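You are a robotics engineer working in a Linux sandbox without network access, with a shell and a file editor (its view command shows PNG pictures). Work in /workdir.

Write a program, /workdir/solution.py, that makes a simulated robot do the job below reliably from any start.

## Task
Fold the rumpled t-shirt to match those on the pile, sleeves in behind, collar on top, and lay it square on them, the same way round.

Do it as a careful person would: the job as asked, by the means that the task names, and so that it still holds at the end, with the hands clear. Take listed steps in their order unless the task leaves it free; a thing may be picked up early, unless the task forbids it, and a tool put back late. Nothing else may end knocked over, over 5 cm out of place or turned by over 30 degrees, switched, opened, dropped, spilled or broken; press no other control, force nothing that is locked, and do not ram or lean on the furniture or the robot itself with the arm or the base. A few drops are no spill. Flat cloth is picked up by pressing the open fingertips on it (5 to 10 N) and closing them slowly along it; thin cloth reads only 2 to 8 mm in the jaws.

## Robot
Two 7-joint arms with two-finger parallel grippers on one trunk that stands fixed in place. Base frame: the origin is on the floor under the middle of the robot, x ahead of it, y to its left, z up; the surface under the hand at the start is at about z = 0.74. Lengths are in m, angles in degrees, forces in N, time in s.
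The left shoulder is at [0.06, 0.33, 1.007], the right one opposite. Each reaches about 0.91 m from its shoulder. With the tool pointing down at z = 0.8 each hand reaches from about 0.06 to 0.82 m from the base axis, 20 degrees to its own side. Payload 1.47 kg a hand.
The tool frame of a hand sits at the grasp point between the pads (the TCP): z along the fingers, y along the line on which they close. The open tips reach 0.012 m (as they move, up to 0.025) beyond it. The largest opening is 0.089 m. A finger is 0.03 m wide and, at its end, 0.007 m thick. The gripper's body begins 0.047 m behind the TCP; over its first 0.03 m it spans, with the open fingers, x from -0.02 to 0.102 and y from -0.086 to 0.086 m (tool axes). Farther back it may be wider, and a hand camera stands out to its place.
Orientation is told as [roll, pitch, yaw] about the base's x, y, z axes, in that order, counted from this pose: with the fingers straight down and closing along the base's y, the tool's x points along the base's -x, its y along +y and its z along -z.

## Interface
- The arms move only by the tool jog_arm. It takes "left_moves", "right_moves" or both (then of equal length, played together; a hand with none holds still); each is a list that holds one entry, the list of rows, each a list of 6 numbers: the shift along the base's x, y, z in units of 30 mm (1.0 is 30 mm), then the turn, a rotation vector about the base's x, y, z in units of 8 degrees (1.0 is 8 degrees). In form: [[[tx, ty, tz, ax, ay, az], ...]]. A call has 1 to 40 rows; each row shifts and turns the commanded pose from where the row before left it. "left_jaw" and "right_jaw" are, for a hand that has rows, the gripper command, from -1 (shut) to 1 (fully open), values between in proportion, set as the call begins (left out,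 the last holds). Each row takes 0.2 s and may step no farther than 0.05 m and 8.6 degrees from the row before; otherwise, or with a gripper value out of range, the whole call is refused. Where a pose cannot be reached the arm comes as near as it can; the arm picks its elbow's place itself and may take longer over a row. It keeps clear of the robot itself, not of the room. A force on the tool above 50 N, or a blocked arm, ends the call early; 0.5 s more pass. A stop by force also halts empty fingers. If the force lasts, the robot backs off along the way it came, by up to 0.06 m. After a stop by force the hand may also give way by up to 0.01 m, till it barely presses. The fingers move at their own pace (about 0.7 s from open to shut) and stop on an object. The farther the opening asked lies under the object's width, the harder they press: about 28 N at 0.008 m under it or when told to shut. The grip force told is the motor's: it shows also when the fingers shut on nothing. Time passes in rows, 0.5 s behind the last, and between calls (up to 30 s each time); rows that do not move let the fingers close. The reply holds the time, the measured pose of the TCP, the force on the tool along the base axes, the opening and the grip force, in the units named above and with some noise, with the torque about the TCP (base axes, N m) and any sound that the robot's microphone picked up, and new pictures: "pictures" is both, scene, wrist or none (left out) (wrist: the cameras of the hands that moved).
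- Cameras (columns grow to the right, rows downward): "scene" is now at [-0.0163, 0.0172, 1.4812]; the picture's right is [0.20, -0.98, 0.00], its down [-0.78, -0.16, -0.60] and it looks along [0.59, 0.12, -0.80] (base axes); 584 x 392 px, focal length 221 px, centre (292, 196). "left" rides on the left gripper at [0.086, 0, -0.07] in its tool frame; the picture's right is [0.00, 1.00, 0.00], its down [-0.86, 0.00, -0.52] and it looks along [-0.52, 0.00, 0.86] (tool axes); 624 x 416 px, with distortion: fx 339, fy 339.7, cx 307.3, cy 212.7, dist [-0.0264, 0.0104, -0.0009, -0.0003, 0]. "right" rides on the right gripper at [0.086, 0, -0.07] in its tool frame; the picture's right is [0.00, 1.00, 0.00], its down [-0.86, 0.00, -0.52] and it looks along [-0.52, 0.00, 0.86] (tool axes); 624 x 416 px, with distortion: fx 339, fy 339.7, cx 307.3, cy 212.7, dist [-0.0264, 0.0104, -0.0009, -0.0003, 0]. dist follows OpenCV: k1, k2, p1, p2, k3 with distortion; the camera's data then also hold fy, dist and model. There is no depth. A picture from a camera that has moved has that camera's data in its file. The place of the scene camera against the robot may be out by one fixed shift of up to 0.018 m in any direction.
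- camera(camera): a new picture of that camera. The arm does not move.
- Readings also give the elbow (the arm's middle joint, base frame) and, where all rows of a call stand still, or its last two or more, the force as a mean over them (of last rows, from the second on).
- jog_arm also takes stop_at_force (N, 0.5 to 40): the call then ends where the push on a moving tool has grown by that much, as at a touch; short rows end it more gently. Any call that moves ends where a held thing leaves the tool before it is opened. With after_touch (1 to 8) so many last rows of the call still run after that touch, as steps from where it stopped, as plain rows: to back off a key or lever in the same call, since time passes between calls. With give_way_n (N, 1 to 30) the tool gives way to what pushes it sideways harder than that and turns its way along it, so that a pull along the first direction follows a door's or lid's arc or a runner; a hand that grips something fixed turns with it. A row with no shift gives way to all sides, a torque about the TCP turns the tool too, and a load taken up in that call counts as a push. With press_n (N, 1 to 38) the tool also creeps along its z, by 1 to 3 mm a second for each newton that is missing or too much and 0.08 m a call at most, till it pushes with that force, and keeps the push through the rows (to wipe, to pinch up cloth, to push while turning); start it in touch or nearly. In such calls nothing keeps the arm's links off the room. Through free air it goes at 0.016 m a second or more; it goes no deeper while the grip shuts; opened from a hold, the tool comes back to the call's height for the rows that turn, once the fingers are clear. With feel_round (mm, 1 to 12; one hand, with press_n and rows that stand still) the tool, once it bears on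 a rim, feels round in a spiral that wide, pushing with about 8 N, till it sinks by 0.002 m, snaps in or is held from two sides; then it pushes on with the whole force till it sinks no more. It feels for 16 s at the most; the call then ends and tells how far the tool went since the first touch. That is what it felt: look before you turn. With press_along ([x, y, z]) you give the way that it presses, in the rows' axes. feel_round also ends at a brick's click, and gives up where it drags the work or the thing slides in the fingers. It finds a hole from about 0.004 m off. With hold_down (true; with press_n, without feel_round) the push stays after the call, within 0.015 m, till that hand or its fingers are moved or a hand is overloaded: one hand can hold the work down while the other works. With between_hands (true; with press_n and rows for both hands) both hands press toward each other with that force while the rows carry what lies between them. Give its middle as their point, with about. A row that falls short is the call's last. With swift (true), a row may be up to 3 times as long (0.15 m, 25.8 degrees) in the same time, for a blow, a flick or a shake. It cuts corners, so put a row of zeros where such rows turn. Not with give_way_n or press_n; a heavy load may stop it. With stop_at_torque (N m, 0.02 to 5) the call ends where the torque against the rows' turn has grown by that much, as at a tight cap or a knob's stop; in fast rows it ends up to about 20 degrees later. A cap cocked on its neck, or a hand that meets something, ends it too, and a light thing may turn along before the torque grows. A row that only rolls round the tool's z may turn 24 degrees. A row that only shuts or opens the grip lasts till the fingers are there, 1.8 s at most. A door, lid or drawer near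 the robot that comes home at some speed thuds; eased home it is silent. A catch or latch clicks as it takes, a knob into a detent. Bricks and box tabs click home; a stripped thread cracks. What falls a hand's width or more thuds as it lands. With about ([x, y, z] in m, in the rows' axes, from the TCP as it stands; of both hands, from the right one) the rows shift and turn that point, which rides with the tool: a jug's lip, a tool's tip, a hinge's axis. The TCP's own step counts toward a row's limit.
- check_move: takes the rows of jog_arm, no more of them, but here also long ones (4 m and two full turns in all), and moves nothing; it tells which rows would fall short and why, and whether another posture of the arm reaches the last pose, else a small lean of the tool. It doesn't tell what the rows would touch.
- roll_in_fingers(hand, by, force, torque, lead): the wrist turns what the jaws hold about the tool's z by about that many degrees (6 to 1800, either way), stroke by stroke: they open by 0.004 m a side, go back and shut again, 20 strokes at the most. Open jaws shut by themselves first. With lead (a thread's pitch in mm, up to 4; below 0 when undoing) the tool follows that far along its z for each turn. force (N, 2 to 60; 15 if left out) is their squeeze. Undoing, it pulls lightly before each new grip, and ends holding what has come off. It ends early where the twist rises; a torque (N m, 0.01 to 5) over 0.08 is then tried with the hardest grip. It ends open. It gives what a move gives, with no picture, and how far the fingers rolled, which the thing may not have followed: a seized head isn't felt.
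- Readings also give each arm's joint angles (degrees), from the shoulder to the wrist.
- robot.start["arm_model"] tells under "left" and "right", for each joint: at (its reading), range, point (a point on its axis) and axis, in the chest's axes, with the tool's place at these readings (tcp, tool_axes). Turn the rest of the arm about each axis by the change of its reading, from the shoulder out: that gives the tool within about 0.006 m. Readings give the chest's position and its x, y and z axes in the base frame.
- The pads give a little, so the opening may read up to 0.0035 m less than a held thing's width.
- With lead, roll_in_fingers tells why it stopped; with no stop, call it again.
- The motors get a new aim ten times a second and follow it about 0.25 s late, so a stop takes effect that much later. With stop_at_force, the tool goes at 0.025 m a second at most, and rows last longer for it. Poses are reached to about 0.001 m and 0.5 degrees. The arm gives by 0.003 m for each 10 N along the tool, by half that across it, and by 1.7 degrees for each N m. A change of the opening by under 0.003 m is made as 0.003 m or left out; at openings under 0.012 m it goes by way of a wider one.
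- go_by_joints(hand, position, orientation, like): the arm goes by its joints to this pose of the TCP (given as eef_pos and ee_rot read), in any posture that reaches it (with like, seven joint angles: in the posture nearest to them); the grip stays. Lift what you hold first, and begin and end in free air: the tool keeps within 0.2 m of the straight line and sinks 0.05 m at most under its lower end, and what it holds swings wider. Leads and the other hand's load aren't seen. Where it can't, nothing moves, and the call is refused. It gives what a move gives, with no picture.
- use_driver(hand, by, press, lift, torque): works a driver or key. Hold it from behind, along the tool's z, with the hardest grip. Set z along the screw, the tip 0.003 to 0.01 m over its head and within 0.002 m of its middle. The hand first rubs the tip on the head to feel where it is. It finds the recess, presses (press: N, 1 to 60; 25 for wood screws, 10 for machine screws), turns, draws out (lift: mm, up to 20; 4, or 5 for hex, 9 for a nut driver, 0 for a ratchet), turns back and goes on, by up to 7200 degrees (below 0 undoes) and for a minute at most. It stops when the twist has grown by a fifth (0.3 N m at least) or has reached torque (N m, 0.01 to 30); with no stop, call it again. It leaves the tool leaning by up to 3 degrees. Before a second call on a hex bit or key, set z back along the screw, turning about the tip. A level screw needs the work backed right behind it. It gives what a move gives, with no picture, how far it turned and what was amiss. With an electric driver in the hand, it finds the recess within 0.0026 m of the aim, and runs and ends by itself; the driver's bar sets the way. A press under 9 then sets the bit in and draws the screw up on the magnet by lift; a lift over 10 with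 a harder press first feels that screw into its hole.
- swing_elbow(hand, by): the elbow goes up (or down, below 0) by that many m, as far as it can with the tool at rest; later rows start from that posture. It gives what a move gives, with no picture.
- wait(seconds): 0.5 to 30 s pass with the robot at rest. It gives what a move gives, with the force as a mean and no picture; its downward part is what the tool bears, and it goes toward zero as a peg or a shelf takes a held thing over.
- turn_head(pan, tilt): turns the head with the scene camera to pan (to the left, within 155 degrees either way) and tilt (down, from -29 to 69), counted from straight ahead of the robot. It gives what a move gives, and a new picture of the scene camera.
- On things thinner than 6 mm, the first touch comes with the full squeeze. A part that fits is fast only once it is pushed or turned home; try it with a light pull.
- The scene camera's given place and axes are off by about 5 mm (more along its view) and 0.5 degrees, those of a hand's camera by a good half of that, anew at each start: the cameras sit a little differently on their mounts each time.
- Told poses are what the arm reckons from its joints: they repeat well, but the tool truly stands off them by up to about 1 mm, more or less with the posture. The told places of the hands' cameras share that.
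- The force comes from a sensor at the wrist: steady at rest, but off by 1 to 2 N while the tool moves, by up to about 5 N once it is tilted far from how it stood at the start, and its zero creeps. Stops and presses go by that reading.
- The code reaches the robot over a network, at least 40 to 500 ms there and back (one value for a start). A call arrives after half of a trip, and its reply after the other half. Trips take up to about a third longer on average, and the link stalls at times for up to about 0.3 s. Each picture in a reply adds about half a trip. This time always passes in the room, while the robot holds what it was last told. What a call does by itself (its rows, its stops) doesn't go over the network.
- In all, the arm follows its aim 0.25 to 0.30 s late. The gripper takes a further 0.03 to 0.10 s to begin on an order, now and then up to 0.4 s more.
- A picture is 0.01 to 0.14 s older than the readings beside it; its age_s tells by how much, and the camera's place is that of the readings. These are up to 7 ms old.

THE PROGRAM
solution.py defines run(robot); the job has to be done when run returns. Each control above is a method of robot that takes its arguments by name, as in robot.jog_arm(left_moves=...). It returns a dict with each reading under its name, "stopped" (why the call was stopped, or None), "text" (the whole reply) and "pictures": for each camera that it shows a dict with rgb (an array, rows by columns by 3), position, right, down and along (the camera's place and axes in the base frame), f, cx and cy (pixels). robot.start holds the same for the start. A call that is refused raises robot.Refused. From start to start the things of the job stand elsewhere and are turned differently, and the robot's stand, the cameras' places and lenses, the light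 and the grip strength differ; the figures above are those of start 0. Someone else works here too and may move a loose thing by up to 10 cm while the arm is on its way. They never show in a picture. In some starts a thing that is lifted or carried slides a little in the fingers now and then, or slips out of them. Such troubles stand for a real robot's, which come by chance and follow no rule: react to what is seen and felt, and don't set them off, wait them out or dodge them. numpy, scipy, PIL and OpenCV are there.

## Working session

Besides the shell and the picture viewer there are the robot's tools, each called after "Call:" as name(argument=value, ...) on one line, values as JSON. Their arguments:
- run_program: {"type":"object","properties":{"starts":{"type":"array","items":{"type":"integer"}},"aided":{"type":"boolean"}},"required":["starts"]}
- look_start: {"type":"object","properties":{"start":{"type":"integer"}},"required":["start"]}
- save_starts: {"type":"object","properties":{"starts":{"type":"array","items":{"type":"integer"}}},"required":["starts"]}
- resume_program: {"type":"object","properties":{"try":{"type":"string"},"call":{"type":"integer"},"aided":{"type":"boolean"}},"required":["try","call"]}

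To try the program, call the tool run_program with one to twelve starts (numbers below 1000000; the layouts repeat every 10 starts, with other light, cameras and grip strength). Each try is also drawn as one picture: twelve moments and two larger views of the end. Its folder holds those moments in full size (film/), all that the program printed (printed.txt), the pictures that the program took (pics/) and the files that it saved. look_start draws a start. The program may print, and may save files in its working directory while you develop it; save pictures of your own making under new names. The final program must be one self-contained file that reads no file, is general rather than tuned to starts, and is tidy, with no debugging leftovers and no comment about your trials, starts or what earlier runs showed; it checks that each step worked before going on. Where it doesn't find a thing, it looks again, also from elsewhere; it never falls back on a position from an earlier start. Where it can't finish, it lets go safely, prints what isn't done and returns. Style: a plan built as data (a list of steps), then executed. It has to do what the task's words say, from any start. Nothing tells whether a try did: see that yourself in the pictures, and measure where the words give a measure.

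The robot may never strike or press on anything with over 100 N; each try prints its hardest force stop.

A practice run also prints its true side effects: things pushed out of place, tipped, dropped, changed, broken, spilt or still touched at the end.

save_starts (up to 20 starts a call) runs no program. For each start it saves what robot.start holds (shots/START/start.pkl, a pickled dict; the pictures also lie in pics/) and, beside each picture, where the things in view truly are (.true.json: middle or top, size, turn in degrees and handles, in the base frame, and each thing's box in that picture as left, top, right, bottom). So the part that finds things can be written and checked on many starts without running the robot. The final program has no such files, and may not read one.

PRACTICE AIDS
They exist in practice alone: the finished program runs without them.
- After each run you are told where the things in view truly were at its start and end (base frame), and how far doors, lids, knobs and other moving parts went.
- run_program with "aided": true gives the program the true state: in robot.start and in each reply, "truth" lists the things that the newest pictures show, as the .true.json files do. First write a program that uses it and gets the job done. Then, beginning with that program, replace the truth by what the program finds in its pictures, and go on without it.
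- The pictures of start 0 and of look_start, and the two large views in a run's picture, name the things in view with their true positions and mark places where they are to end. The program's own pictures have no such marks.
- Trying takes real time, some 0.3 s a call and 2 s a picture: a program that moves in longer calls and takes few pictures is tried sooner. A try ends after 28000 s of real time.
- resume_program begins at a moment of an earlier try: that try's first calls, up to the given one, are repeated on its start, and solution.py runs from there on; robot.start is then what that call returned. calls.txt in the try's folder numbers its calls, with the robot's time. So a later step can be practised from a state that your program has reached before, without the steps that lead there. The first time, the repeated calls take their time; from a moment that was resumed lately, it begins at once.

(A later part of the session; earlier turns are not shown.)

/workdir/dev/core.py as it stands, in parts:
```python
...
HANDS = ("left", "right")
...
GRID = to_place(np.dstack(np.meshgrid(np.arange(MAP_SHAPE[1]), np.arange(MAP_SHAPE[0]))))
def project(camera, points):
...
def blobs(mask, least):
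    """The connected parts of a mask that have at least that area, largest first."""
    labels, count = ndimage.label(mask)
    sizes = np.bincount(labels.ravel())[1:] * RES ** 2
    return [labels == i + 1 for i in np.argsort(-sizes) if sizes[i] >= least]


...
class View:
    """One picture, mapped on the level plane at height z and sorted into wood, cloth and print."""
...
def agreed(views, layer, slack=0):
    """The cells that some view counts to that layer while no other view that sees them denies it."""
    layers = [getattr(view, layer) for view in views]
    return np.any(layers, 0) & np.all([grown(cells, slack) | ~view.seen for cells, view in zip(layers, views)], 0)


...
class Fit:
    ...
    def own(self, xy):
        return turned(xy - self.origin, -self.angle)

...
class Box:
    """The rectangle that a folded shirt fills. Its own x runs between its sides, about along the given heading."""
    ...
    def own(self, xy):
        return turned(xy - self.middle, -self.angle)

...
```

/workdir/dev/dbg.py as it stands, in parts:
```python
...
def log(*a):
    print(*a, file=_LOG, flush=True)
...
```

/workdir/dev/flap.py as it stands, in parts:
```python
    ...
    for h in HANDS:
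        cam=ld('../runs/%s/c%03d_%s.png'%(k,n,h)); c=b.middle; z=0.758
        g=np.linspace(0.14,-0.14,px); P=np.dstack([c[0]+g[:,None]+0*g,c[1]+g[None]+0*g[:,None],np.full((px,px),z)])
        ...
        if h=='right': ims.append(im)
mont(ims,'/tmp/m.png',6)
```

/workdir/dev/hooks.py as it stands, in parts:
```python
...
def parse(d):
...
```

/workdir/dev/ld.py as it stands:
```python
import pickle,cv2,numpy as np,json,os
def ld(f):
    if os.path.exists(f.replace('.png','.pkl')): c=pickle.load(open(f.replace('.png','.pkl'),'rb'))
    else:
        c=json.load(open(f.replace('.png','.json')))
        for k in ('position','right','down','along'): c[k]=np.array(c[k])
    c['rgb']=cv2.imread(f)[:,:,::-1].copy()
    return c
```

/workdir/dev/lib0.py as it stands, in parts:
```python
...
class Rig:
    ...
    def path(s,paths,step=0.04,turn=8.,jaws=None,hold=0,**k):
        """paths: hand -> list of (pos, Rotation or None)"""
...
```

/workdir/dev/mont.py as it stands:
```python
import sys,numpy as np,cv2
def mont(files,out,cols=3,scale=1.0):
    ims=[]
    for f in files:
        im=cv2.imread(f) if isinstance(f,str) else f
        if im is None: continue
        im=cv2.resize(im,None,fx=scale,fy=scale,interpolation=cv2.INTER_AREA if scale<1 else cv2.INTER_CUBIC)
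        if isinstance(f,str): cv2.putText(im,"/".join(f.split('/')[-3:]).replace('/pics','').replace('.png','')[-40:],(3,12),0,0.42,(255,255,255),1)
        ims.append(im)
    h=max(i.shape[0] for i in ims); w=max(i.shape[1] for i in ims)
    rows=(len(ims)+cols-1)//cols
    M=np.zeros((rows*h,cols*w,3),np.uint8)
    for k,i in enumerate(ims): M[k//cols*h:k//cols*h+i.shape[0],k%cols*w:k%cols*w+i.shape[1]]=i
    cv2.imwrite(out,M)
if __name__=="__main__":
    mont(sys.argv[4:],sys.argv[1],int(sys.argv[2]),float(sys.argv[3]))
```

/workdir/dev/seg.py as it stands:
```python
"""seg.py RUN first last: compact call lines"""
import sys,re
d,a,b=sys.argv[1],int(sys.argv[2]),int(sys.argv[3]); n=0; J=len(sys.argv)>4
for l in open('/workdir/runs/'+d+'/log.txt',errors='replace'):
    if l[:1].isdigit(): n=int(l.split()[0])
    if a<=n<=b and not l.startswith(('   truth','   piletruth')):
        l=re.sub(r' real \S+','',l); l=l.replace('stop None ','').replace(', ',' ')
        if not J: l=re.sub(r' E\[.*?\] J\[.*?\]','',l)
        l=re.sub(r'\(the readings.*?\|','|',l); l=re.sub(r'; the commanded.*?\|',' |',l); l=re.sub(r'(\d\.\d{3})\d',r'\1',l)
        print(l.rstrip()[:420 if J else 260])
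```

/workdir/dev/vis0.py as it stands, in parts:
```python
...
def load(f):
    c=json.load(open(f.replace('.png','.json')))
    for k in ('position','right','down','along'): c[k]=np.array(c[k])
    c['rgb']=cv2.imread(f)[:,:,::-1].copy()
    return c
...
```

```bash
cd /workdir/runs && python3 ../dev/seg.py 036_start35 87 98 j | grep -o "^[0-9]* \||r.*" | paste - - | cut -c1-200; python3 ../dev/seg.py 036_start31 82 87 j | grep -o "^[0-9]* \||r.*\|text.*" | cut -c1-250; grep -c "passed its limit" 0{08,09,10,11,24,34,36}_start*/log.txt | grep -v ":0"; python3 -c "
import pickle;s=pickle.load(open('/workdir/shots/0/start.pkl','rb'));print(s['arm_model']['right']['range'])"
```

```text
87 	|r [0.362 -0.143 0.768] [-0.7 0.0 117.4] F[1.2 1.3 7.7] o0.003 g22.8 E[0.120 -0.299 1.297] J[14.3 3.1 16.9 153.3 -2.3 23.1 95.9]
88 	|r [0.771 -0.132 0.779] [-11.1 2.4 117.4] F[-0.2 0.9 2.6] o0.003 g23.3 E[0.332 -0.267 1.107] J[11.6 60.2 7.0 59.6 -7.7 49.3 81.3]
89 	|r [0.803 -0.132 0.836] [-11.2 2.4 117.4] F[0.8 0.0 0.1] o0.039 g0.0 E[0.346 -0.254 1.023] J[13.7 76.8 6.5 19.3 -6.5 72.5 78.3]
90 	|r [0.776 -0.162 0.873] [-8.5 1.7 117.6] F[0.5 -0.1 0.0] o0.039 g0.0 E[0.348 -0.263 0.979] J[13.1 85.3 0.5 -3.8 0.0 89.9 75.4]
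 	91 
|r [0.773 -0.166 0.881] [-7.8 1.9 117.6] F[0.7 -0.3 0.1] o0.039 g0.0 E[0.349 -0.263 0.983] J[12.9 84.5 0.3 -3.9 -0.1 91.4 75.1]	 
92 	|r [0.771 -0.169 0.883] [-7.4 1.6 117.6] F[0.6 0.4 0.1] o0.039 g0.1 E[0.349 -0.264 0.986] J[12.6 83.9 0.4 -3.4 -0.1 91.9 74.9]
 	93 
|r [0.770 -0.171 0.885] [-7.4 1.6 117.6] F[0.7 0.0 0.1] o0.039 g0.1 E[0.35 -0.265 0.984] J[12.5 84.2 0.5 -4.3 -0.1 92.6 74.8]	 
94 	|r [0.769 -0.171 0.946] [-7.1 1.5 117.6] F[0.3 0.2 -0.1] o0.039 g0.1 E[0.347 -0.266 1.053] J[12.5 71.0 0.4 10.2 0.0 91.5 74.8]
95 	|r [0.747 -0.193 0.962] [-5.5 1.2 117.7] F[0.5 0.3 0.8] o0.039 g0.1 E[0.351 -0.271 1.024] J[11.1 76.4 0.4 -3.6 0.0 101.7 73.5]
 	96 
|r [0.745 -0.196 0.963] [-4.9 0.9 117.8] F[0.7 0.3 -0.1] o0.039 g0.1 E[0.352 -0.274 1.027] J[10.9 76.0 0.5 -3.2 0.0 102.3 73.2]	 
97 	|r [0.743 -0.198 0.965] [-4.9 0.9 117.7] F[0.2 -0.2 -0.2] o0.039 g0.0 E[0.352 -0.274 1.026] J[10.7 76.2 0.5 -3.9 0.0 102.8 73.1]
 	98 
|r [0.741 -0.199 0.966] [-4.2 1.0 117.8] F[0.4 0.0 0.0] o0.039 g0.1 E[0.351 -0.273 1.029] J[10.7 75.6 0.4 -3.2 -0.1 103.3 73.0]	 
 	 
 	 
 	 
 	 
 	 
 	 
 	 
 	 
 	 
 	 
 	 
 	 
 	 
 	 
 	 
 	 
 	
82 
|r [0.44 -0.008 0.768] [-0.3 0.1 136.3] F[0.4 -0.5 4.8] o0.035 g0.4 E[0.189 -0.228 1.255] J[37.5 23.4 2.7 122.6 -2.0 33.7 85.4]
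83 
|r [0.441 -0.007 0.768] [-0.5 0.0 136.3] F[1.4 1.5 5.6] o0.003 g28.2 E[0.189 -0.226 1.253] J[37.5 23.6 2.8 122.2 -1.9 33.8 85.3]
84 
|r [0.852 -0.000 0.780] [-72.1 22.9 119.8] F[1.1 0.9 -0.7] o0.003 g27.7 E[0.328 -0.219 0.943] J[22.4 92.3 0.6 38.5 -0.3 -24.4 65.7]
 
text ['the right forearm leant on something up to 21 N']
85 
|r [0.852 -0.000 0.839] [-71.9 22.9 119.9] F[1.2 -0.1 -0.4] o0.035 g0.0 E[0.335 -0.217 1.014] J[22.2 78.3 1.1 55.0 0.1 -26.7 64.9]
 
text ['the right wrist leant on something up to 10 N']
86 
|r [0.660 -0.018 1.008] [-5.6 1.9 136.3] F[0.6 0.2 0.4] o0.035 g0.1 E[0.259 -0.218 1.198] J[30.6 39.9 -6.0 55.1 4.0 79.3 69.3]
87 
|r [0.660 -0.017 1.008] [-5.6 2.0 136.3] F[0.4 0.1 0.4] o0.035 g0.1 E[0.259 -0.218 1.197] J[30.7 39.9 -6.0 55.2 4.0 79.2 69.4]
008_start11/log.txt:3
011_start2/log.txt:2
011_start3/log.txt:2
011_start7/log.txt:2
034_start26/log.txt:2
034_start27/log.txt:2
034_start28/log.txt:2
036_start33/log.txt:3
[[-175.0, 175.0], [-116.0, 118.0], [-175.0, 175.0], [-3.0, 181.0], [-175.0, 175.0], [-95.0, 178.0], [-175.0, 175.0]]
```

```bash
cd /workdir/runs && for d in 008_start11 011_start2 011_start3 011_start7; do for n in $(grep "^[0-9].*passed its limit" $d/log.txt | cut -d' ' -f1); do echo $d; python3 ../dev/seg.py $d $((n-1)) $n | cut -c1-230; done; done; grep -A3 "STEP fold the collar" 036_start31/log.txt | cut -c1-200; grep -n "^31\b\|^101\b" 036_start33/calls.txt | cut -c1-400; cat 036_start33/printed.txt | head
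```

```text
008_start11
90 go_by_joints t 229.7 |l [0.498 0.302 1.009] [-0.1 0.1 -173.4] F[0.5 0.2 0.2] o0.088 g0.1 |r [0.659 -0.171 1.009] [0.1 -0.1 -173.3] F[-0.1 -0.2 0.3] o0.088 g0.1
91 jog_arm t 232.0 stop stopped in row 7 (right hand): the force on the tool passed its limit at 50 N |l [0.494 -0.115 0.832] [-0.6 -1.1 -173.9] F[-1.8 -1.0 -1.4] o0.021 g0.0 |r [0.782 -0.171 0.838] [0.0 13.5 -173.8] F[-0.3 -0.4 -
RETRY a move ended early (stopped in row 7 (right hand): the force on the tool passed its limit at 50 N (the readings are from after the stop); the commanded pose is now the measured one)
ERR Traceback (most recent call last):
  File "solution.py" line 872 in run
    attempt(robot)
    ~~~~~~~^^^^^^^
  File "solution.py" line 847 in attempt
    pinched(J J.fold_side fit -1 -W / 2 - 0.008)
    ~~~~~~~^^^^^^^^^^^^^^^^^^^^^^^^^^^^^^^^^^^^^^^^^
  File "solution.py" line 805 in pinched
    step(*args *V["pinch"])
    ~~~~^^^^^^^^^^^^^^^^^^^^
  File "solution.py" line 695 in fold_side
    self.fold_over({h: fit.rigid(p) for h p in grips.items()} fit.angle + 90,
    ~~~~~~~~~~~~~~^^^^^^^^^^^^^^^^^^^^^^^^^^^^^^^^^^^^^^^^^^^^^^^^^^^^^^^^^^^^^
                   {h: fit.rigid([p[0] 2 * crease - p[1]]) for h p in grips.items()} width)
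                   ^^^^^^^^^^^^^^^^^^^^^^^^^^^^^^^^^^^^^^^^^^^^^^^^^^^^^^^^^^^^^^^^^^^^^^^^^^^
  File "solution.py" line 685 in fold_over
    routes = self.take(routes width)
  File "solution.py" line 577 in take
    self.hands.reach(part(routes 0 2) {h: width for h in routes} speed=0.45)
    ~~~~~~~~~~~~~~~~^^^^^^^^^^^^^^^^^^^^^^^^^^^^^^^^^^^^^^^^^^^^^^^^^^^^^^^^^^^^
  File "solution.py" line 465 in reach
    raise Trouble(f"a move ended early ({reply['stopped'] or 'out of reach'})")
<run_path>.Trouble: a move ended early (stopped in row 7 (right hand): the force on the tool passed its limit at 50 N (the readings are from after the stop); the commanded pose is now the measured one)

011_start2
76 jog_arm t 195.0 |l [0.370 0.222 0.769] [0.1 -0.1 -93.3] F[-0.2 0.1 0.3] o0.045 g0.1 |r [0.356 -0.028 0.769] [0.2 0.1 -93.3] F[0.0 0.4 -0.1] o0.044 g0.2
77 jog_arm t 197.6 stop stopped in row 9 (left hand): the force on the tool passed its limit at 69 N |l [0.384 0.315 0.772] [0.2 -3.3 -97.2] F[-1.4 -30.9 1.3] o0.045 g0.0 |r [0.368 -0.111 0.786] [2.8 5.3 -90.1] F[0.6 30.4 -0.5] o0
ERR Traceback (most recent call last):
  File "solution.py" line 857 in run
    attempt(robot)
    ~~~~~~~^^^^^^^
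  File "solution.py" line 831 in attempt
    J.sweep(fit)
    ~~~~~~~^^^^^
  File "solution.py" line 678 in sweep
    self.hands.reach(part(routes 3 -1) speed=0.1)
    ~~~~~~~~~~~~~~~~^^^^^^^^^^^^^^^^^^^^^^^^^^^^^^^^
  File "solution.py" line 470 in reach
    raise Trouble(f"a move ended early ({reply['stopped'] or 'out of reach'})")
<run_path>.Trouble: a move ended early (stopped in row 9 (left hand): the force on the tool passed its limit at 69 N (the readings are from after the stop); the commanded pose is now the measured one)

011_start3
65 jog_arm t 168.1 |l [0.400 0.123 0.767] [0.3 0.0 -103.0] F[0.2 0.3 0.6] o0.045 g0.3 |r [0.344 -0.120 0.767] [0.0 0.2 -102.8] F[0.0 0.2 0.3] o0.044 g0.1
66 jog_arm t 170.3 stop stopped in row 8 (left hand): the force on the tool passed its limit at 64 N |l [0.431 0.209 0.771] [0.7 -2.0 -104.3] F[1.2 3.1 -0.2] o0.045 g0.1 |r [0.336 -0.221 0.775] [1.9 2.4 -99.5] F[4.0 4.8 -1.9] o0.0
ERR Traceback (most recent call last):
  File "solution.py" line 857 in run
    attempt(robot)
    ~~~~~~~^^^^^^^
  File "solution.py" line 822 in attempt
    J.sweep(fit)
    ~~~~~~~^^^^^
  File "solution.py" line 678 in sweep
    self.hands.reach(part(routes 3 -1) speed=0.1)
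    ~~~~~~~~~~~~~~~~^^^^^^^^^^^^^^^^^^^^^^^^^^^^^^^^
  File "solution.py" line 470 in reach
    raise Trouble(f"a move ended early ({reply['stopped'] or 'out of reach'})")
<run_path>.Trouble: a move ended early (stopped in row 8 (left hand): the force on the tool passed its limit at 64 N (the readings are from after the stop); the commanded pose is now the measured one)

011_start7
81 jog_arm t 206.3 |l [0.392 0.289 0.766] [0.0 0.3 -106.3] F[-0.5 -0.2 1.0] o0.045 g0.1 |r [0.322 0.050 0.767] [0.1 0.3 -106.3] F[-0.1 -0.2 0.7] o0.045 g0.1
82 jog_arm t 208.4 stop stopped in row 8 (left hand): the force on the tool passed its limit at 62 N |l [0.423 0.359 0.766] [-0.5 -3.2 -108.9] F[-4.6 -20.2 4.7] o0.046 g0.1 |r [0.310 -0.017 0.787] [2.1 6.9 -101.3] F[4.4 21.3 -0.7]
ERR Traceback (most recent call last):
  File "solution.py" line 857 in run
    attempt(robot)
    ~~~~~~~^^^^^^^
  File "solution.py" line 831 in attempt
    J.sweep(fit)
    ~~~~~~~^^^^^
  File "solution.py" line 678 in sweep
    self.hands.reach(part(routes 3 -1) speed=0.1)
    ~~~~~~~~~~~~~~~~^^^^^^^^^^^^^^^^^^^^^^^^^^^^^^^^
  File "solution.py" line 470 in reach
    raise Trouble(f"a move ended early ({reply['stopped'] or 'out of reach'})")
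<run_path>.Trouble: a move ended early (stopped in row 8 (left hand): the force on the tool passed its limit at 62 N (the readings are from after the stop); the commanded pose is now the measured one)

STEP fold the collar end over
collar [-0.09762259  0.09026799] [-0.09975405  0.10025621] -0.2511756117462791 0.23913294181927303
risk 2.95 {'left': (360, [34.0, -21.0, -26.0, 128.0, -9.0, 71.0, 79.0]), 'right': (180, [53.0, 3.0, -14.0, 106.0, 1.0, 71.0, 103.0])}
risk 2.95 {'left': (360, [34.0, -21.0, -26.0, 128.0, -9.0, 71.0, 104.0]), 'right': (180, [53.0, 3.0, -14.0, 106.0, 1.0, 71.0, 128.0])}
31:31 79.0 s jog_arm
101:101 250.9 s jog_arm
```

```bash
cd /workdir/runs && python3 ../dev/seg.py 036_start30 105 117 | cut -c1-220; python3 - <<'E'
import sys; sys.path.insert(0,'/workdir/dev')
from hooks import parse
for r in parse('/workdir/runs/036_start30'):
    if 104<r['n']<118 and r.get('T'): print(r['n'],r['T']['centre'],r['T']['corners'])
E
python3 ../dev/seg.py 036_start39 81 101 | cut -c1-200
```

```text
105 jog_arm t 247.1 |l [0.373 0.211 1.300] [-0.3 41.9 -180.0] F[-0.4 1.0 0.2] o0.0 g22.9 |r [0.374 -0.128 1.300] [0.2 41.9 -179.8] F[2.3 0.9 -0.6] o0.0 g22.6
area 0.046 print 0.005
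station off [ 0.01  -0.002]
packet [0.743 0.002] [0.222 0.212] angle -2.8 flare -1.5 jut 0.012 print 0.005 [-0.029  0.003] creases 10
station off [ 0.01  -0.003]
packet [0.743 0.002] [0.222 0.212] angle -2.8 flare -1.5 jut 0.012 print 0.005 [-0.029  0.003] creases 10
STEP draw it onto the pile
risk 0.0 {'left': (180 [12.0 27.0 -0.0 74.0 0.0 79.0 58.0]) 'right': (360 [20.0 32.0 -0.0 66.0 0.0 82.0 72.0])}
106 go_by_joints t 249.7 |l [0.652 0.200 1.009] [-0.1 -0.2 -133.9] F[-0.3 0.5 -0.2] o0.0 g23.0 |r [0.374 -0.128 1.300] [0.2 41.9 -179.8] F[2.3 0.7 -0.6] o0.0 g22.5
107 go_by_joints t 252.1 |l [0.652 0.201 1.009] [0.0 -0.1 -134.0] F[0.1 0.5 -0.1] o0.0 g23.0 |r [0.650 -0.119 1.010] [0.1 0.1 128.2] F[1.0 0.3 0.3] o0.0 g23.0
108 jog_arm t 254.3 |l [0.653 0.088 0.830] [0.0 -0.1 -133.6] F[0.0 0.2 0.0] o0.045 g0.1 |r [0.649 -0.070 0.831] [0.0 0.1 128.2] F[0.6 0.3 0.0] o0.044 g0.0
109 jog_arm t 256.1 |l [0.652 0.088 0.777] [0.2 0.2 -134.0] F[0.4 0.5 1.9] o0.045 g0.0 |r [0.649 -0.072 0.775] [-0.3 -0.1 128.2] F[0.9 0.4 1.3] o0.044 g0.3
110 jog_arm t 257.4 |l [0.652 0.088 0.775] [0.4 0.3 -134.0] F[0.5 1.2 3.8] o0.045 g0.4 |r [0.649 -0.072 0.773] [-0.3 -0.1 128.2] F[0.4 0.1 3.3] o0.044 g0.2
111 jog_arm t 263.4 |l [0.652 0.085 0.773] [0.4 0.2 -134.0] F[0.8 -0.7 6.3] o0.006 g4.7 |r [0.650 -0.069 0.773] [-0.6 -0.5 128.2] F[1.5 2.8 5.9] o0.005 g17.6
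112 jog_arm t 266.5 |l [0.387 0.095 0.819] [0.0 0.1 -131.6] F[1.0 -3.0 1.0] o0.002 g28.0 |r [0.391 -0.066 0.819] [0.2 0.2 130.2] F[1.6 3.5 1.0] o0.004 g17.1
113 jog_arm t 268.5 |l [0.387 0.097 0.878] [-0.3 0.1 -131.3] F[-0.1 0.4 -0.2] o0.035 g0.1 |r [0.389 -0.068 0.877] [0.5 0.6 130.2] F[0.7 -0.1 0.3] o0.034 g0.1
114 jog_arm t 269.7 |l [0.439 0.200 1.01] [0.0 -0.2 -131.6] F[-0.1 0.6 0.2] o0.035 g0.0 |r [0.440 -0.118 1.010] [0.0 -0.3 130.5] F[0.1 0.1 0.6] o0.034 g0.2
115 go_by_joints t 271.4 |l [0.373 0.211 1.299] [-0.2 42.3 -180.0] F[-0.9 1.3 0.1] o0.035 g0.0 |r [0.440 -0.118 1.010] [0.1 -0.2 130.5] F[0.5 0.5 0.2] o0.034 g0.0
116 go_by_joints t 273.1 |l [0.373 0.210 1.299] [0.0 42.2 -179.8] F[-0.6 1.2 0.3] o0.035 g0.0 |r [0.373 -0.129 1.300] [0.0 42.2 -179.8] F[2.3 0.7 -0.8] o0.034 g0.1
117 jog_arm t 274.3 |l [0.373 0.211 1.299] [0.0 42.2 -179.8] F[-0.8 1.0 0.3] o0.0 g20.8 |r [0.374 -0.129 1.299] [0.0 42.2 -179.9] F[2.5 0.5 -0.9] o0.0 g22.4
area 0.055 print 0.005
pile [0.472 0.   ] [0.256 0.231] angle -7.6 flare 2.1 jut 0.012 print 0.005 [-0.048  0.002] creases 36
STEP slide the pile back
slide [[0.461 -0.15 0.753 88.895] [0.556 0.385 0.753 88.895]]
risk 0.0 {'left': (0 [18.0 -11.0 0.0 121.0 0.0 69.0 -73.0])}
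105 [0.733, 0.005, 0.754] [[0.63, -0.098, 0.755], [0.846, -0.112, 0.742], [0.853, 0.097, 0.743], [0.633, 0.108, 0.762]]
106 [0.733, 0.005, 0.754] [[0.63, -0.098, 0.755], [0.846, -0.112, 0.742], [0.853, 0.097, 0.743], [0.633, 0.108, 0.762]]
107 [0.733, 0.005, 0.754] [[0.63, -0.098, 0.755], [0.846, -0.112, 0.742], [0.853, 0.097, 0.743], [0.633, 0.108, 0.762]]
108 [0.733, 0.005, 0.754] [[0.63, -0.098, 0.755], [0.846, -0.112, 0.742], [0.853, 0.097, 0.743], [0.633, 0.108, 0.762]]
109 [0.732, 0.005, 0.752] [[0.626, -0.099, 0.75], [0.846, -0.112, 0.742], [0.853, 0.097, 0.742], [0.631, 0.107, 0.749]]
110 [0.732, 0.005, 0.751] [[0.626, -0.098, 0.74], [0.846, -0.112, 0.742], [0.853, 0.097, 0.742], [0.631, 0.107, 0.749]]
111 [0.729, 0.004, 0.751] [[0.634, -0.088, 0.747], [0.847, -0.112, 0.742], [0.853, 0.097, 0.742], [0.635, 0.098, 0.747]]
112 [0.484, -0.003, 0.791] [[0.389, -0.089, 0.779], [0.591, -0.137, 0.748], [0.634, 0.065, 0.756], [0.403, 0.115, 0.796]]
113 [0.486, -0.004, 0.791] [[0.384, -0.096, 0.789], [0.59, -0.138, 0.745], [0.633, 0.066, 0.754], [0.39, 0.101, 0.787]]
114 [0.486, -0.004, 0.791] [[0.384, -0.096, 0.789], [0.59, -0.138, 0.745], [0.633, 0.066, 0.754], [0.39, 0.101, 0.787]]
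115 [0.486, -0.004, 0.791] [[0.384, -0.096, 0.789], [0.59, -0.138, 0.745], [0.633, 0.066, 0.754], [0.39, 0.101, 0.787]]
116 [0.486, -0.004, 0.791] [[0.384, -0.096, 0.789], [0.59, -0.138, 0.745], [0.633, 0.066, 0.754], [0.39, 0.101, 0.787]]
117 [0.486, -0.004, 0.791] [[0.384, -0.096, 0.789], [0.59, -0.138, 0.745], [0.633, 0.066, 0.754], [0.39, 0.101, 0.787]]
81 jog_arm t 211.0 |l [0.340 0.062 1.299] [0.1 41.9 180.0] F[0.0 -0.1 0.9] o0.0 g20.3 |r [0.339 -0.277 1.299] [0.2 41.9 -179.7] F[0.2 0.6 -0.1] o0.0 g22.9
area 0.108 print 0.0
fit [ 0.797 -0.046] 179.1 miss 0.003 warp 0.006 overlap 0.928
side jut 0.011 dent -0.004
packet [ 0.559 -0.041] [0.47  0.233] angle -0.7 flare -0.1 jut 0.011 print 0.000 None creases 106
fit [ 0.797 -0.046] 179.1 miss 0.003 warp 0.006 overlap 0.928
side jut 0.011 dent -0.004
STEP fold the collar end over
collar [-0.1173032  0.1080804] [-0.1147545  0.1127338] -0.2447755644876103 0.2354198324460674
risk 0.0 {'left': (360 [45.0 -2.0 -10.0 112.0 -0.0 70.0 100.0]) 'right': (180 [9.0 -18.0 0.0 128.0 0.0 70.0 75.0])}
82 go_by_joints t 213.6 |l [0.440 0.058 1.009] [-0.2 0.2 -115.8] F[-0.2 -0.3 0.6] o0.0 g20.7 |r [0.34 -0.277 1.299] [0.2 41.9 -179.7] F[0.1 0.6 -0.1] o0.0 g22.5
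83 go_by_joints t 215.8 |l [0.44 0.058 1.009] [-0.1 0.2 -115.9] F[0.0 0.1 0.5] o0.0 g20.3 |r [0.439 -0.266 1.009] [-0.1 0.0 114.2] F[0.2 0.2 -0.1] o0.0 g22.6
84 jog_arm t 217.4 |l [0.353 0.057 0.825] [0.0 -0.3 -115.4] F[1.4 0.1 0.6] o0.036 g0.0 |r [0.35 -0.143 0.824] [0.0 0.1 114.3] F[0.2 0.3 -0.3] o0.036 g0.1
85 jog_arm t 218.5 |l [0.352 0.059 0.771] [0.0 0.2 -115.8] F[0.3 0.0 1.3] o0.036 g0.1 |r [0.350 -0.144 0.771] [0.0 -0.1 114.3] F[0.2 0.1 0.0] o0.036 g0.1
86 jog_arm t 219.8 |l [0.352 0.058 0.769] [0.2 0.2 -115.8] F[0.2 0.7 4.8] o0.036 g0.5 |r [0.351 -0.143 0.768] [-0.5 0.0 114.2] F[1.0 -1.0 4.9] o0.036 g0.6
87 jog_arm t 221.5 |l [0.353 0.058 0.769] [0.6 0.2 -115.7] F[1.7 0.8 6.0] o0.0 g22.2 |r [0.352 -0.143 0.769] [-0.3 0.0 114.1] F[1.4 -0.5 6.4] o0.003 g28.5
MISSED ['left']
88 jog_arm t 223.7 |l [0.353 0.059 0.770] [0.6 0.2 -115.7] F[-0.9 0.2 1.9] o0.019 g0.1 |r [0.352 -0.143 0.769] [-0.3 0.0 114.1] F[1.4 -0.6 6.4] o0.003 g28.2
89 jog_arm t 224.6 |l [0.351 0.059 0.789] [-0.3 0.0 -115.7] F[0.0 0.2 0.3] o0.02 g0.1 |r [0.352 -0.143 0.769] [-0.3 0.0 114.1] F[1.5 -0.4 6.6] o0.003 g28.0
90 jog_arm t 225.9 |l [0.357 0.051 0.772] [-0.4 0.0 -115.7] F[-0.1 0.1 -0.2] o0.048 g0.0 |r [0.352 -0.143 0.769] [-0.3 0.0 114.2] F[1.1 -0.5 7.2] o0.003 g28.1
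91 jog_arm t 227.2 |l [0.358 0.051 0.768] [-0.1 0.0 -115.7] F[0.2 1.0 4.1] o0.048 g0.5 |r [0.352 -0.143 0.769] [-0.3 0.0 114.1] F[1.3 -0.5 6.5] o0.003 g28.1
92 jog_arm t 229.7 |l [0.359 0.049 0.77] [0.4 0.0 -115.8] F[1.5 -0.6 5.8] o0.004 g27.9 |r [0.352 -0.143 0.769] [-0.3 0.0 114.1] F[1.4 -0.4 6.4] o0.003 g27.8
93 jog_arm t 233.8 |l [0.753 0.062 0.778] [11.3 0.6 -115.7] F[-1.4 -2.4 2.8] o0.004 g27.9 |r [0.750 -0.149 0.778] [-5.5 0.7 114.7] F[-0.7 1.4 2.5] o0.003 g28.0
94 jog_arm t 236.9 |l [0.784 0.063 0.780] [11.3 0.7 -115.6] F[-0.5 -0.1 1.0] o0.040 g0.3 |r [0.785 -0.151 0.782] [-5.6 0.7 114.7] F[0.3 0.4 0.0] o0.04 g0.0
   text ['left hand out of reach approached as far as the arm can: row 3 (row 3: the arm is stretched; short by 0.004 m and 0.0 degrees)']
95 jog_arm t 238.4 |l [0.784 0.063 0.790] [11.3 0.7 -115.7] F[0.2 0.0 1.2] o0.040 g0.1 |r [0.784 -0.149 0.808] [-5.3 0.6 114.7] F[0.1 0.4 -1.2] o0.04 g0.2
   text ['left hand out of reach approached as far as the arm can: row 1 (row 1: the arm is stretched; short by 0.021 m and 0.0 degrees)']
96 jog_arm t 239.4 |l [0.785 0.063 0.818] [12.1 0.8 -115.7] F[0.5 0.2 1.6] o0.040 g0.0 |r [0.785 -0.150 0.823] [-5.8 0.9 114.6] F[0.3 0.5 0.5] o0.04 g0.1
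   text ['left hand out of reach approached as far as the arm can: row 1 (row 1: the arm is stretched; short by 0.025 m and 0.0 degrees)' 'right hand out of reach approached as far as the arm can: row
97 jog_arm t 242.3 |l [0.659 0.063 1.006] [2.6 -0.1 -115.7] F[0.2 0.1 0.5] o0.040 g0.0 |r [0.659 -0.265 1.008] [-0.1 0.1 114.6] F[0.2 0.1 -0.1] o0.04 g0.1
98 go_by_joints t 245.4 |l [0.340 0.062 1.299] [0.0 42.1 179.9] F[0.2 0.3 0.4] o0.040 g0.1 |r [0.659 -0.265 1.008] [-0.1 0.1 114.6] F[0.3 0.3 -0.1] o0.04 g0.1
99 go_by_joints t 248.7 |l [0.340 0.062 1.299] [0.0 42.1 180.0] F[0.4 0.1 0.5] o0.040 g0.1 |r [0.339 -0.277 1.299] [-0.1 41.8 179.9] F[0.3 0.5 0.0] o0.04 g0.0
100 jog_arm t 250.0 |l [0.340 0.062 1.299] [0.0 42.1 180.0] F[0.4 0.0 0.3] o0.0 g20.0 |r [0.34 -0.277 1.299] [-0.1 41.8 179.9] F[0.4 0.7 0.0] o0.0 g21.8
area 0.051 print 0.004
packet [ 0.691 -0.035] [0.217 0.246] angle -2.7 flare -0.3 jut 0.005 print 0.004 [-0.022 -0.   ] creases 21
fit [ 0.916 -0.077] 169.2 miss 0.006 warp 0.090 overlap 0.433
side jut 0.024 dent 0.096
AFRESH fold the collar end over
101 jog_arm t 251.3 |l [0.340 0.062 1.299] [0.0 42.1 180.0] F[0.5 0.1 0.4] o0.0 g20.2 |r [0.34 -0.277 1.299] [-0.1 41.8 179.9] F[0.2 0.8 0.0] o0.0 g21.5
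area 0.051 print 0.004
fit [0.697 0.173] -92.1 miss 0.007 warp 0.116 overlap 0.288
hem 0.195
STEP spread the shirt out
risk 0.0 {'left': (180 [25.0 27.0 0.0 73.0 -0.0 80.0 154.0]) 'right': (0 [6.0 26.0 -0.0 75.0 0.0 79.0 57.0])}
```

```bash
cd /workdir/runs && for d in 036_start3*; do echo "$d $(grep '^neck' $d/log.txt | head -2 | awk '{printf $NF" "}') | $(grep '^packet' $d/log.txt | head -2 | cut -d']' -f2- | tr '\n' '|' | sed 's/print 0.0000 None creases [0-9]*//')"; done; for d in 036_start3[0-4678]; do n=$(grep -A6 "STEP slide the pile back" $d/log.txt | grep -m1 -o "^[0-9]*"); python3 ../dev/seg.py $d $((n+3)) $((n+4)) | cut -c1-90; done; cd ../dev; python3 neck.py ../runs/036_start3* >/dev/null; python3 neck2.py | grep "^036"
```

```text
036_start30 -0.006 0.003  |  [0.469 0.208] angle -1.0 flare -0.2 jut 0.015 | [0.222 0.212] angle -2.7 flare -1.3 jut 0.012 print 0.0048 [-0.03   0.003] creases 11|
036_start31 0.0 0.004  |  [0.477 0.199] angle 1.4 flare 1.8 jut 0.016 | [0.23  0.204] angle 2.1 flare 0.3 jut 0.008 print 0.0045 [-0.006  0.   ] creases 22|
036_start32 -0.002 0.0  |  [0.471 0.211] angle -1.0 flare -0.3 jut 0.013 | [0.224 0.224] angle 1.6 flare 1.6 jut 0.008 print 0.0056 [-0.03  -0.004] creases 18|
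036_start33 -0.008 0.01  |  [0.473 0.214] angle -1.8 flare 0.5 jut 0.019 | [0.233 0.219] angle -0.8 flare -0.1 jut 0.007 print 0.0054 [-0.03  -0.013] creases 17|
036_start34 -0.014 -0.004  |  [0.465 0.2  ] angle -1.0 flare 1.7 jut 0.016 | [0.218 0.208] angle -3.7 flare 0.4 jut 0.005 print 0.0059 [-0.012 -0.001] creases 20|
036_start35 -0.002 0.004  |  [0.478 0.22 ] angle 2.5 flare 1.4 jut 0.013 |
036_start36 -0.008 0.0  |  [0.474 0.197] angle 2.4 flare 0.1 jut 0.015 | [0.229 0.212] angle 8.6 flare -1.6 jut 0.010 print 0.0055 [-0.027  0.   ] creases 20|
036_start37 -0.004 0.002  |  [0.477 0.215] angle 1.2 flare 1.4 jut 0.011 | [0.23 0.22] angle 1.4 flare -0.4 jut 0.006 print 0.0046 [-0.024  0.006] creases 11|
036_start38 -0.006 -0.004  |  [0.474 0.2  ] angle -0.2 flare 0.5 jut 0.014 | [0.229 0.207] angle -0.6 flare -0.5 jut 0.013 print 0.0048 [-0.027 -0.003] creases 23|
036_start39 -0.012 0.01  |  [0.47  0.233] angle -0.7 flare -0.1 jut 0.011 | [0.217 0.246] angle -2.7 flare -0.3 jut 0.005 print 0.0043 [-0.022 -0.   ] creases 21|
3 jog_arm t 10.0 |l [0.339 0.199 1.300] [-0.1 41.9 -180.0] F[-0.5 0.7 0.4] o0.0 g22.7 |r [
bench [ 0.344  0.684  0.408 -0.326]
risk 0.0 {'left': (0 [-18.0 -33.0 -1.0 134.0 4.0 49.0 -21.0])}
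4 go_by_joints t 12.1 |l [0.464 0.458 1.120] [-6.4 29.8 178.3] F[-0.2 0.9 -0.1] o0.0 g22.6
3 jog_arm t 10.8 |l [0.34 0.2 1.299] [-0.1 42.1 180.0] F[-0.5 0.4 0.1] o0.0 g23.2 |r [0.34
bench [ 0.398  0.786  0.51  -0.224]
risk 0.0 {'left': (0 [-29.0 -16.0 -2.0 119.0 12.0 48.0 -37.0])}
4 go_by_joints t 14.1 |l [0.511 0.562 1.120] [-6.8 30.0 178.2] F[-0.1 0.1 0.1] o0.0 g22.8 
3 jog_arm t 10.4 |l [0.340 0.200 1.300] [0.1 42.0 -179.9] F[-0.3 0.6 0.1] o0.0 g22.6 |r [0
bench [ 0.246  0.688  0.412 -0.326]
risk 0.0 {'left': (0 [-12.0 -55.0 -11.0 144.0 -5.0 60.0 -19.0])}
4 go_by_joints t 12.6 |l [0.359 0.461 1.119] [-6.8 30.0 178.0] F[-0.4 0.3 0.3] o0.0 g22.5 
3 go_by_joints t 10.1 |l [0.34 0.199 1.299] [-0.2 42.0 179.8] F[-0.1 0.1 0.2] o0.088 g0.0 
4 jog_arm t 11.5 |l [0.34 0.199 1.299] [-0.1 42.0 179.8] F[-0.2 0.1 0.2] o0.0 g22.4 |r [0.
bench [ 0.24   0.588  0.308 -0.422]
risk 0.0 {'left': (0 [-5.0 -60.0 2.0 147.0 -3.0 63.0 -3.0])}
3 jog_arm t 10.6 |l [0.339 0.200 1.299] [0.0 41.9 180.0] F[0.1 0.4 1.5] o0.0 g22.6 |r [0.3
bench [ 0.342  0.69   0.412 -0.332]
risk 0.0 {'left': (0 [-19.0 -33.0 -1.0 134.0 5.0 49.0 -22.0])}
4 go_by_joints t 12.6 |l [0.464 0.462 1.120] [-6.4 29.9 178.1] F[0.0 0.9 0.8] o0.0 g22.8 |
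3 jog_arm t 10.8 |l [0.34 0.199 1.300] [0.3 41.9 -179.9] F[0.0 -0.8 0.9] o0.0 g21.5 |r [0.
bench [ 0.346  0.794  0.516 -0.226]
risk 0.0 {'left': (0 [-8.0 -26.0 -23.0 126.0 0.0 49.0 -32.0])}
4 go_by_joints t 13.0 |l [0.460 0.572 1.119] [-6.7 30.1 178.2] F[-0.1 -0.4 0.5] o0.0 g21.2
3 jog_arm t 9.3 |l [0.340 0.199 1.299] [-0.1 41.9 179.9] F[0.1 -0.2 0.1] o0.0 g20.0 |r [0.
bench [ 0.296  0.782  0.506 -0.23 ]
risk 0.0 {'left': (0 [-16.0 -35.0 -18.0 133.0 2.0 52.0 -34.0])}
4 go_by_joints t 12.3 |l [0.409 0.560 1.120] [-6.5 30.0 178.4] F[0.0 0.0 0.2] o0.0 g19.7 |
3 jog_arm t 9.7 |l [0.339 0.199 1.299] [0.2 42.1 -179.8] F[0.2 0.1 0.3] o0.0 g22.5 |r [0.3
bench [ 0.3    0.784  0.508 -0.226]
risk 0.0 {'left': (0 [-17.0 -35.0 -18.0 133.0 2.0 52.0 -35.0])}
4 go_by_joints t 12.3 |l [0.409 0.561 1.119] [-6.5 29.8 178.2] F[0.0 -0.1 0.6] o0.0 g22.9 
036_start30  neck rigid  -5 bent  -1 local   0 hem  -3 | shoulder -104 103 hemend  -99 103 | strip off  -4 packet off -14 back  -9 size 222 212
036_start31  neck rigid  -1 bent   0 local   4 hem  -5 | shoulder  -95  90 hemend -108  91 | strip off   2 packet off  -9 back -83 size 229 203
036_start32  neck rigid   0 bent  -3 local   1 hem   2 | shoulder -101 112 hemend -100 105 | strip off  -5 packet off -19 back -21 size 224 223
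036_start33  neck rigid  -3 bent  -5 local   4 hem   0 | shoulder -117  94 hemend -109 104 | strip off   8 packet off  17 back -18 size 233 218
036_start34  neck rigid -14 bent  -7 local   1 hem   2 | shoulder -108  78 hemend -104 101 | strip off   2 packet off   8 back -53 size 217 207
036_start36  neck rigid   1 bent   6 local   7 hem  -7 | shoulder -107  97 hemend -103  86 | strip off   2 packet off  -6 back -23 size 229 211
036_start37  neck rigid  -8 bent  -6 local  -2 hem  -3 | shoulder  -93 114 hemend  -99 118 | strip off -20 packet off -40 back -17 size 230 219
036_start38  neck rigid  -8 bent   0 local   0 hem -10 | shoulder -107  91 hemend -101  99 | strip off   0 packet off   9 back -12 size 229 207
036_start39  neck rigid -15 bent -14 local  -7 hem  -6 | shoulder -124 105 hemend -118 109 | strip off  -4 packet off  -9 back -14 size 216 245
```

```bash
cd /workdir/dev && cat > chk.py <<'E'
"""measures of packet, stack at the station, stack at home"""
import sys,re,ast,os
from core import *
from ld import ld
def marks(d):
    n=0; step=None; out=[]; first=True
    for l in open(d+'/log.txt',errors='replace'):
        if l[:1].isdigit(): n=int(l.split()[0])
        elif l.startswith('STEP'): step=l[5:].strip(); first=True
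        elif step and first and l.startswith(('packet','pile ')) and step.startswith(('fold the collar','draw it','slide the pile back')):
            out.append((step[:5],n,[float(x) for x in re.findall(r'-?\d+\.\d*',l)[:2]])); first=False
    return out
def look(d,n,at,z):
    V=[View(ld(d+'/c%03d_%s.png'%(n,h)),z) for h in HANDS if os.path.exists(d+'/c%03d_%s.png'%(n,h))]
    m=min(blobs(agreed(V,'cloth'),0.02),key=lambda m:np.linalg.norm(GRID[m].mean(0)-at)); b=Box(m,0)
    return V,m,b,m&agreed(V,'print',0.004)
if __name__=='__main__':
  for d in sys.argv[1:]:
    s=d[-7:]; seen=set()
    for k,n,at in marks(d):
        if k in seen: continue
        seen.add(k)
        V,m,b,p=look(d,n,at,0.757 if k=='fold ' else 0.795)
        o=b.own(GRID[p]) if p.any() else np.zeros((1,2)); top=np.percentile(o[:,0],97); dr=o[o[:,0]>top-0.06]
        s+=' | %s %d x %d jut %d near>mark %d far %d y %d'%(k,*b.size*1000,b.jut*1000,(top+b.size[0]/2)*1000,(b.size[0]/2-top)*1000,dr[:,1].mean()*1000)
    print(s)
E
python3 chk.py ../runs/036_start* ../runs/034_start2{1,2,4,5}
```

```text
start30 | fold  219 x 214 jut 11 near>mark 131 far 87 y 4 | draw  252 x 224 jut 10 near>mark 136 far 115 y 1 | slide 252 x 218 jut 10 near>mark 141 far 110 y 4
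start31 | fold  227 x 197 jut 6 near>mark 154 far 73 y 4 | draw  237 x 209 jut 9 near>mark 151 far 85 y 7 | slide 237 x 213 jut 9 near>mark 152 far 85 y 9
start32 | fold  219 x 217 jut 8 near>mark 133 far 86 y -1 | draw  237 x 223 jut 6 near>mark 118 far 118 y 3 | slide 239 x 221 jut 8 near>mark 122 far 117 y 2
start33 | fold  231 x 219 jut 7 near>mark 138 far 93 y -12 | draw  245 x 226 jut 4 near>mark 123 far 121 y -11 | slide 239 x 220 jut 6 near>mark 122 far 117 y -10
start34 | fold  212 x 197 jut 7 near>mark 147 far 64 y 0 | draw  225 x 204 jut 6 near>mark 131 far 94 y -1 | slide 233 x 214 jut 9 near>mark 137 far 96 y 0
start35
start36 | fold  225 x 201 jut 10 near>mark 139 far 86 y 0 | draw  240 x 209 jut 6 near>mark 121 far 119 y 0 | slide 238 x 214 jut 2 near>mark 123 far 115 y 4
start37 | fold  224 x 220 jut 8 near>mark 140 far 84 y 8 | draw  240 x 229 jut 5 near>mark 127 far 113 y 5 | slide 238 x 227 jut 6 near>mark 131 far 107 y 13
start38 | fold  224 x 205 jut 12 near>mark 138 far 86 y -3 | draw  232 x 212 jut 5 near>mark 128 far 103 y -2 | slide 232 x 208 jut 8 near>mark 132 far 100 y -1
start39 | fold  213 x 243 jut 4 near>mark 127 far 85 y 0
start21 | fold  236 x 216 jut 6 near>mark 162 far 74 y 6 | draw  232 x 217 jut 8 near>mark 138 far 93 y 1 | slide 237 x 223 jut 9 near>mark 144 far 92 y 5
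start22 | fold  221 x 200 jut 7 near>mark 136 far 84 y 5 | draw  239 x 215 jut 7 near>mark 127 far 112 y -6 | slide 233 x 209 jut 4 near>mark 123 far 109 y 5
start24 | fold  204 x 215 jut 3 near>mark 132 far 72 y -25 | draw  234 x 221 jut 9 near>mark 123 far 111 y -27 | slide 238 x 221 jut 8 near>mark 128 far 109 y -26
start25 | fold  225 x 223 jut 3 near>mark 132 far 93 y -13 | draw  240 x 223 jut 3 near>mark 112 far 128 y -11 | slide 242 x 228 jut 6 near>mark 116 far 126 y -11
```

```bash
cd /workdir/dev && cat > cv.py <<'E'
"""cv.py px cols half RUN:n[:hand]:x:y:z ... top views"""
import sys
from core import *
from ld import ld
from mont import mont
px,cols,half=int(sys.argv[1]),int(sys.argv[2]),float(sys.argv[3]); ims=[]
for a in sys.argv[4:]:
    d,n,h,x,y,z=a.split(':'); cam=ld('../runs/%s/c%03d_%s.png'%(d,int(n),{'l':'left','r':'right'}[h]))
    g=np.linspace(half,-half,px); P=np.dstack([float(x)+g[:,None]+0*g,float(y)+g[None]+0*g[:,None],np.full((px,px),float(z))])
    u,v=project(cam,P); im=cv2.remap(cam['rgb'][:,:,::-1].copy(),u,v,cv2.INTER_CUBIC)
    im=np.clip((im*(200/np.percentile(im[...,2],90))-15)*1.15,0,255).astype(np.uint8)
    cv2.putText(im,d[-2:]+' c'+n+h,(3,14),0,0.5,(255,255,255),1); ims.append(im)
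mont(ims,'/tmp/m.png',cols)
E
python3 cv.py 450 3 0.28 036_start30:105:l:0.6:0:0.76 036_start30:117:l:0.5:0:0.78 036_start30:117:r:0.5:0:0.78 036_start39:81:l:0.56:-0.04:0.75 036_start39:100:l:0.65:-0.04:0.755 036_start39:221:l:0.56:-0.04:0.745; grep -A3 "^ *117 jog" ../runs/036_start30/log.txt | grep piletruth;  grep -A4 "^105 jog" ../runs/036_start30/log.txt | grep piletruth
```

```text
(no output)
```

View /tmp/m.png

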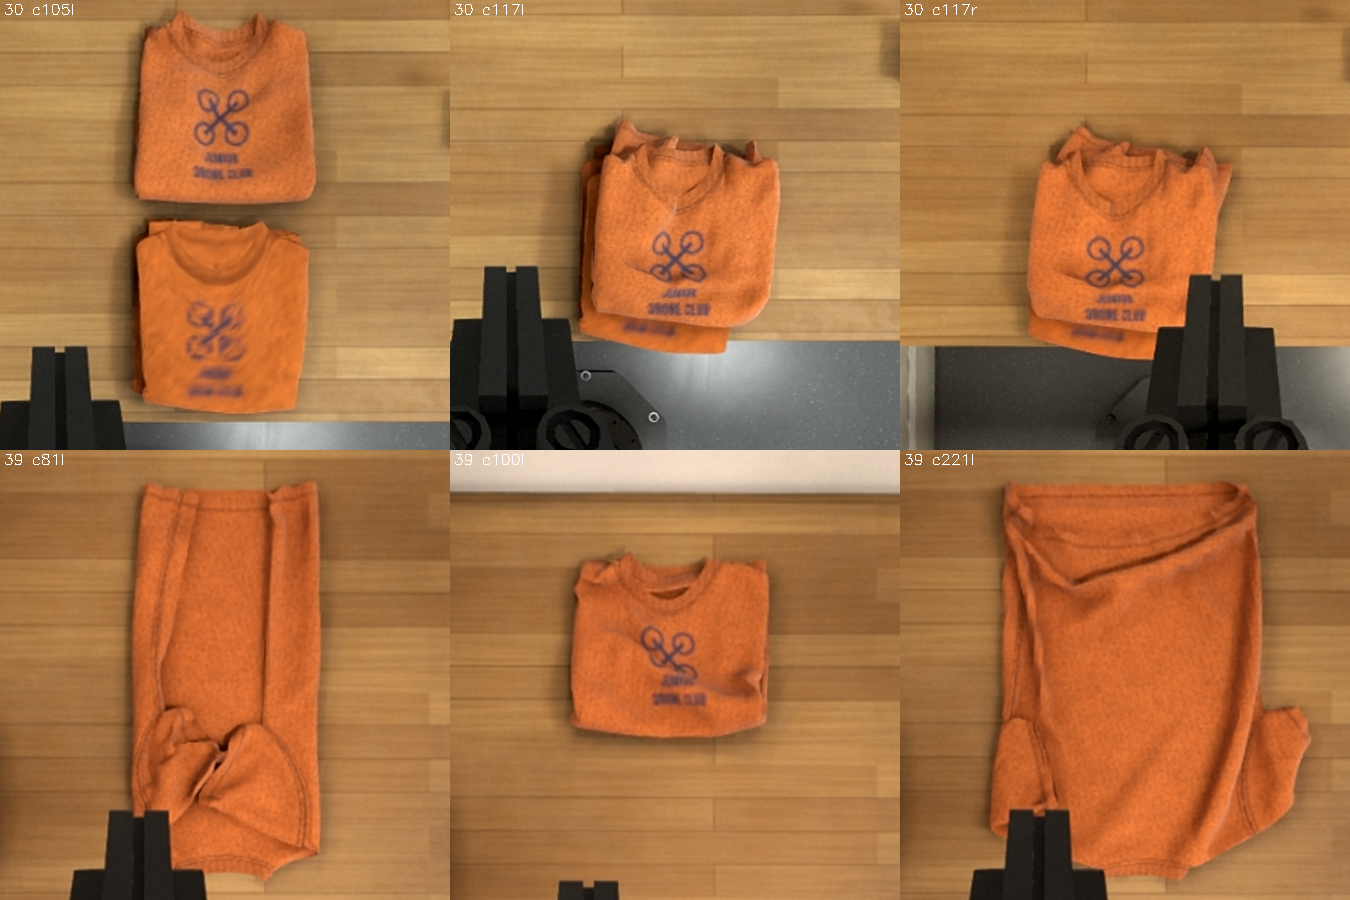

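```bash
cd /workdir/dev && python3 - <<'E'
from core import *
from ld import ld
ims=[]
for f in ('036_start30/c117_right','036_start39/c081_left'):
    c=ld('../runs/%s.png'%f); im=np.clip(c['rgb'][:,:,::-1]*1.6,0,255).astype(np.uint8).copy()
    u,v=np.meshgrid(np.arange(624),np.arange(416)); a,d=np.abs(u-c['cx'])/c['f'],(v-c['cy'])/c['f']
    m=(d>0.09)&(a<0.06+0.35*d)
    cv2.drawContours(im,cv2.findContours(m.astype(np.uint8),0,1)[0],-1,(0,255,0),1); ims.append(im); print(c['f'],c['cx'],c['cy'])
cv2.imwrite('/tmp/m.png',np.hstack(ims))
E
```

```text
339.0 307.3 212.7
339.0 307.3 212.7
```

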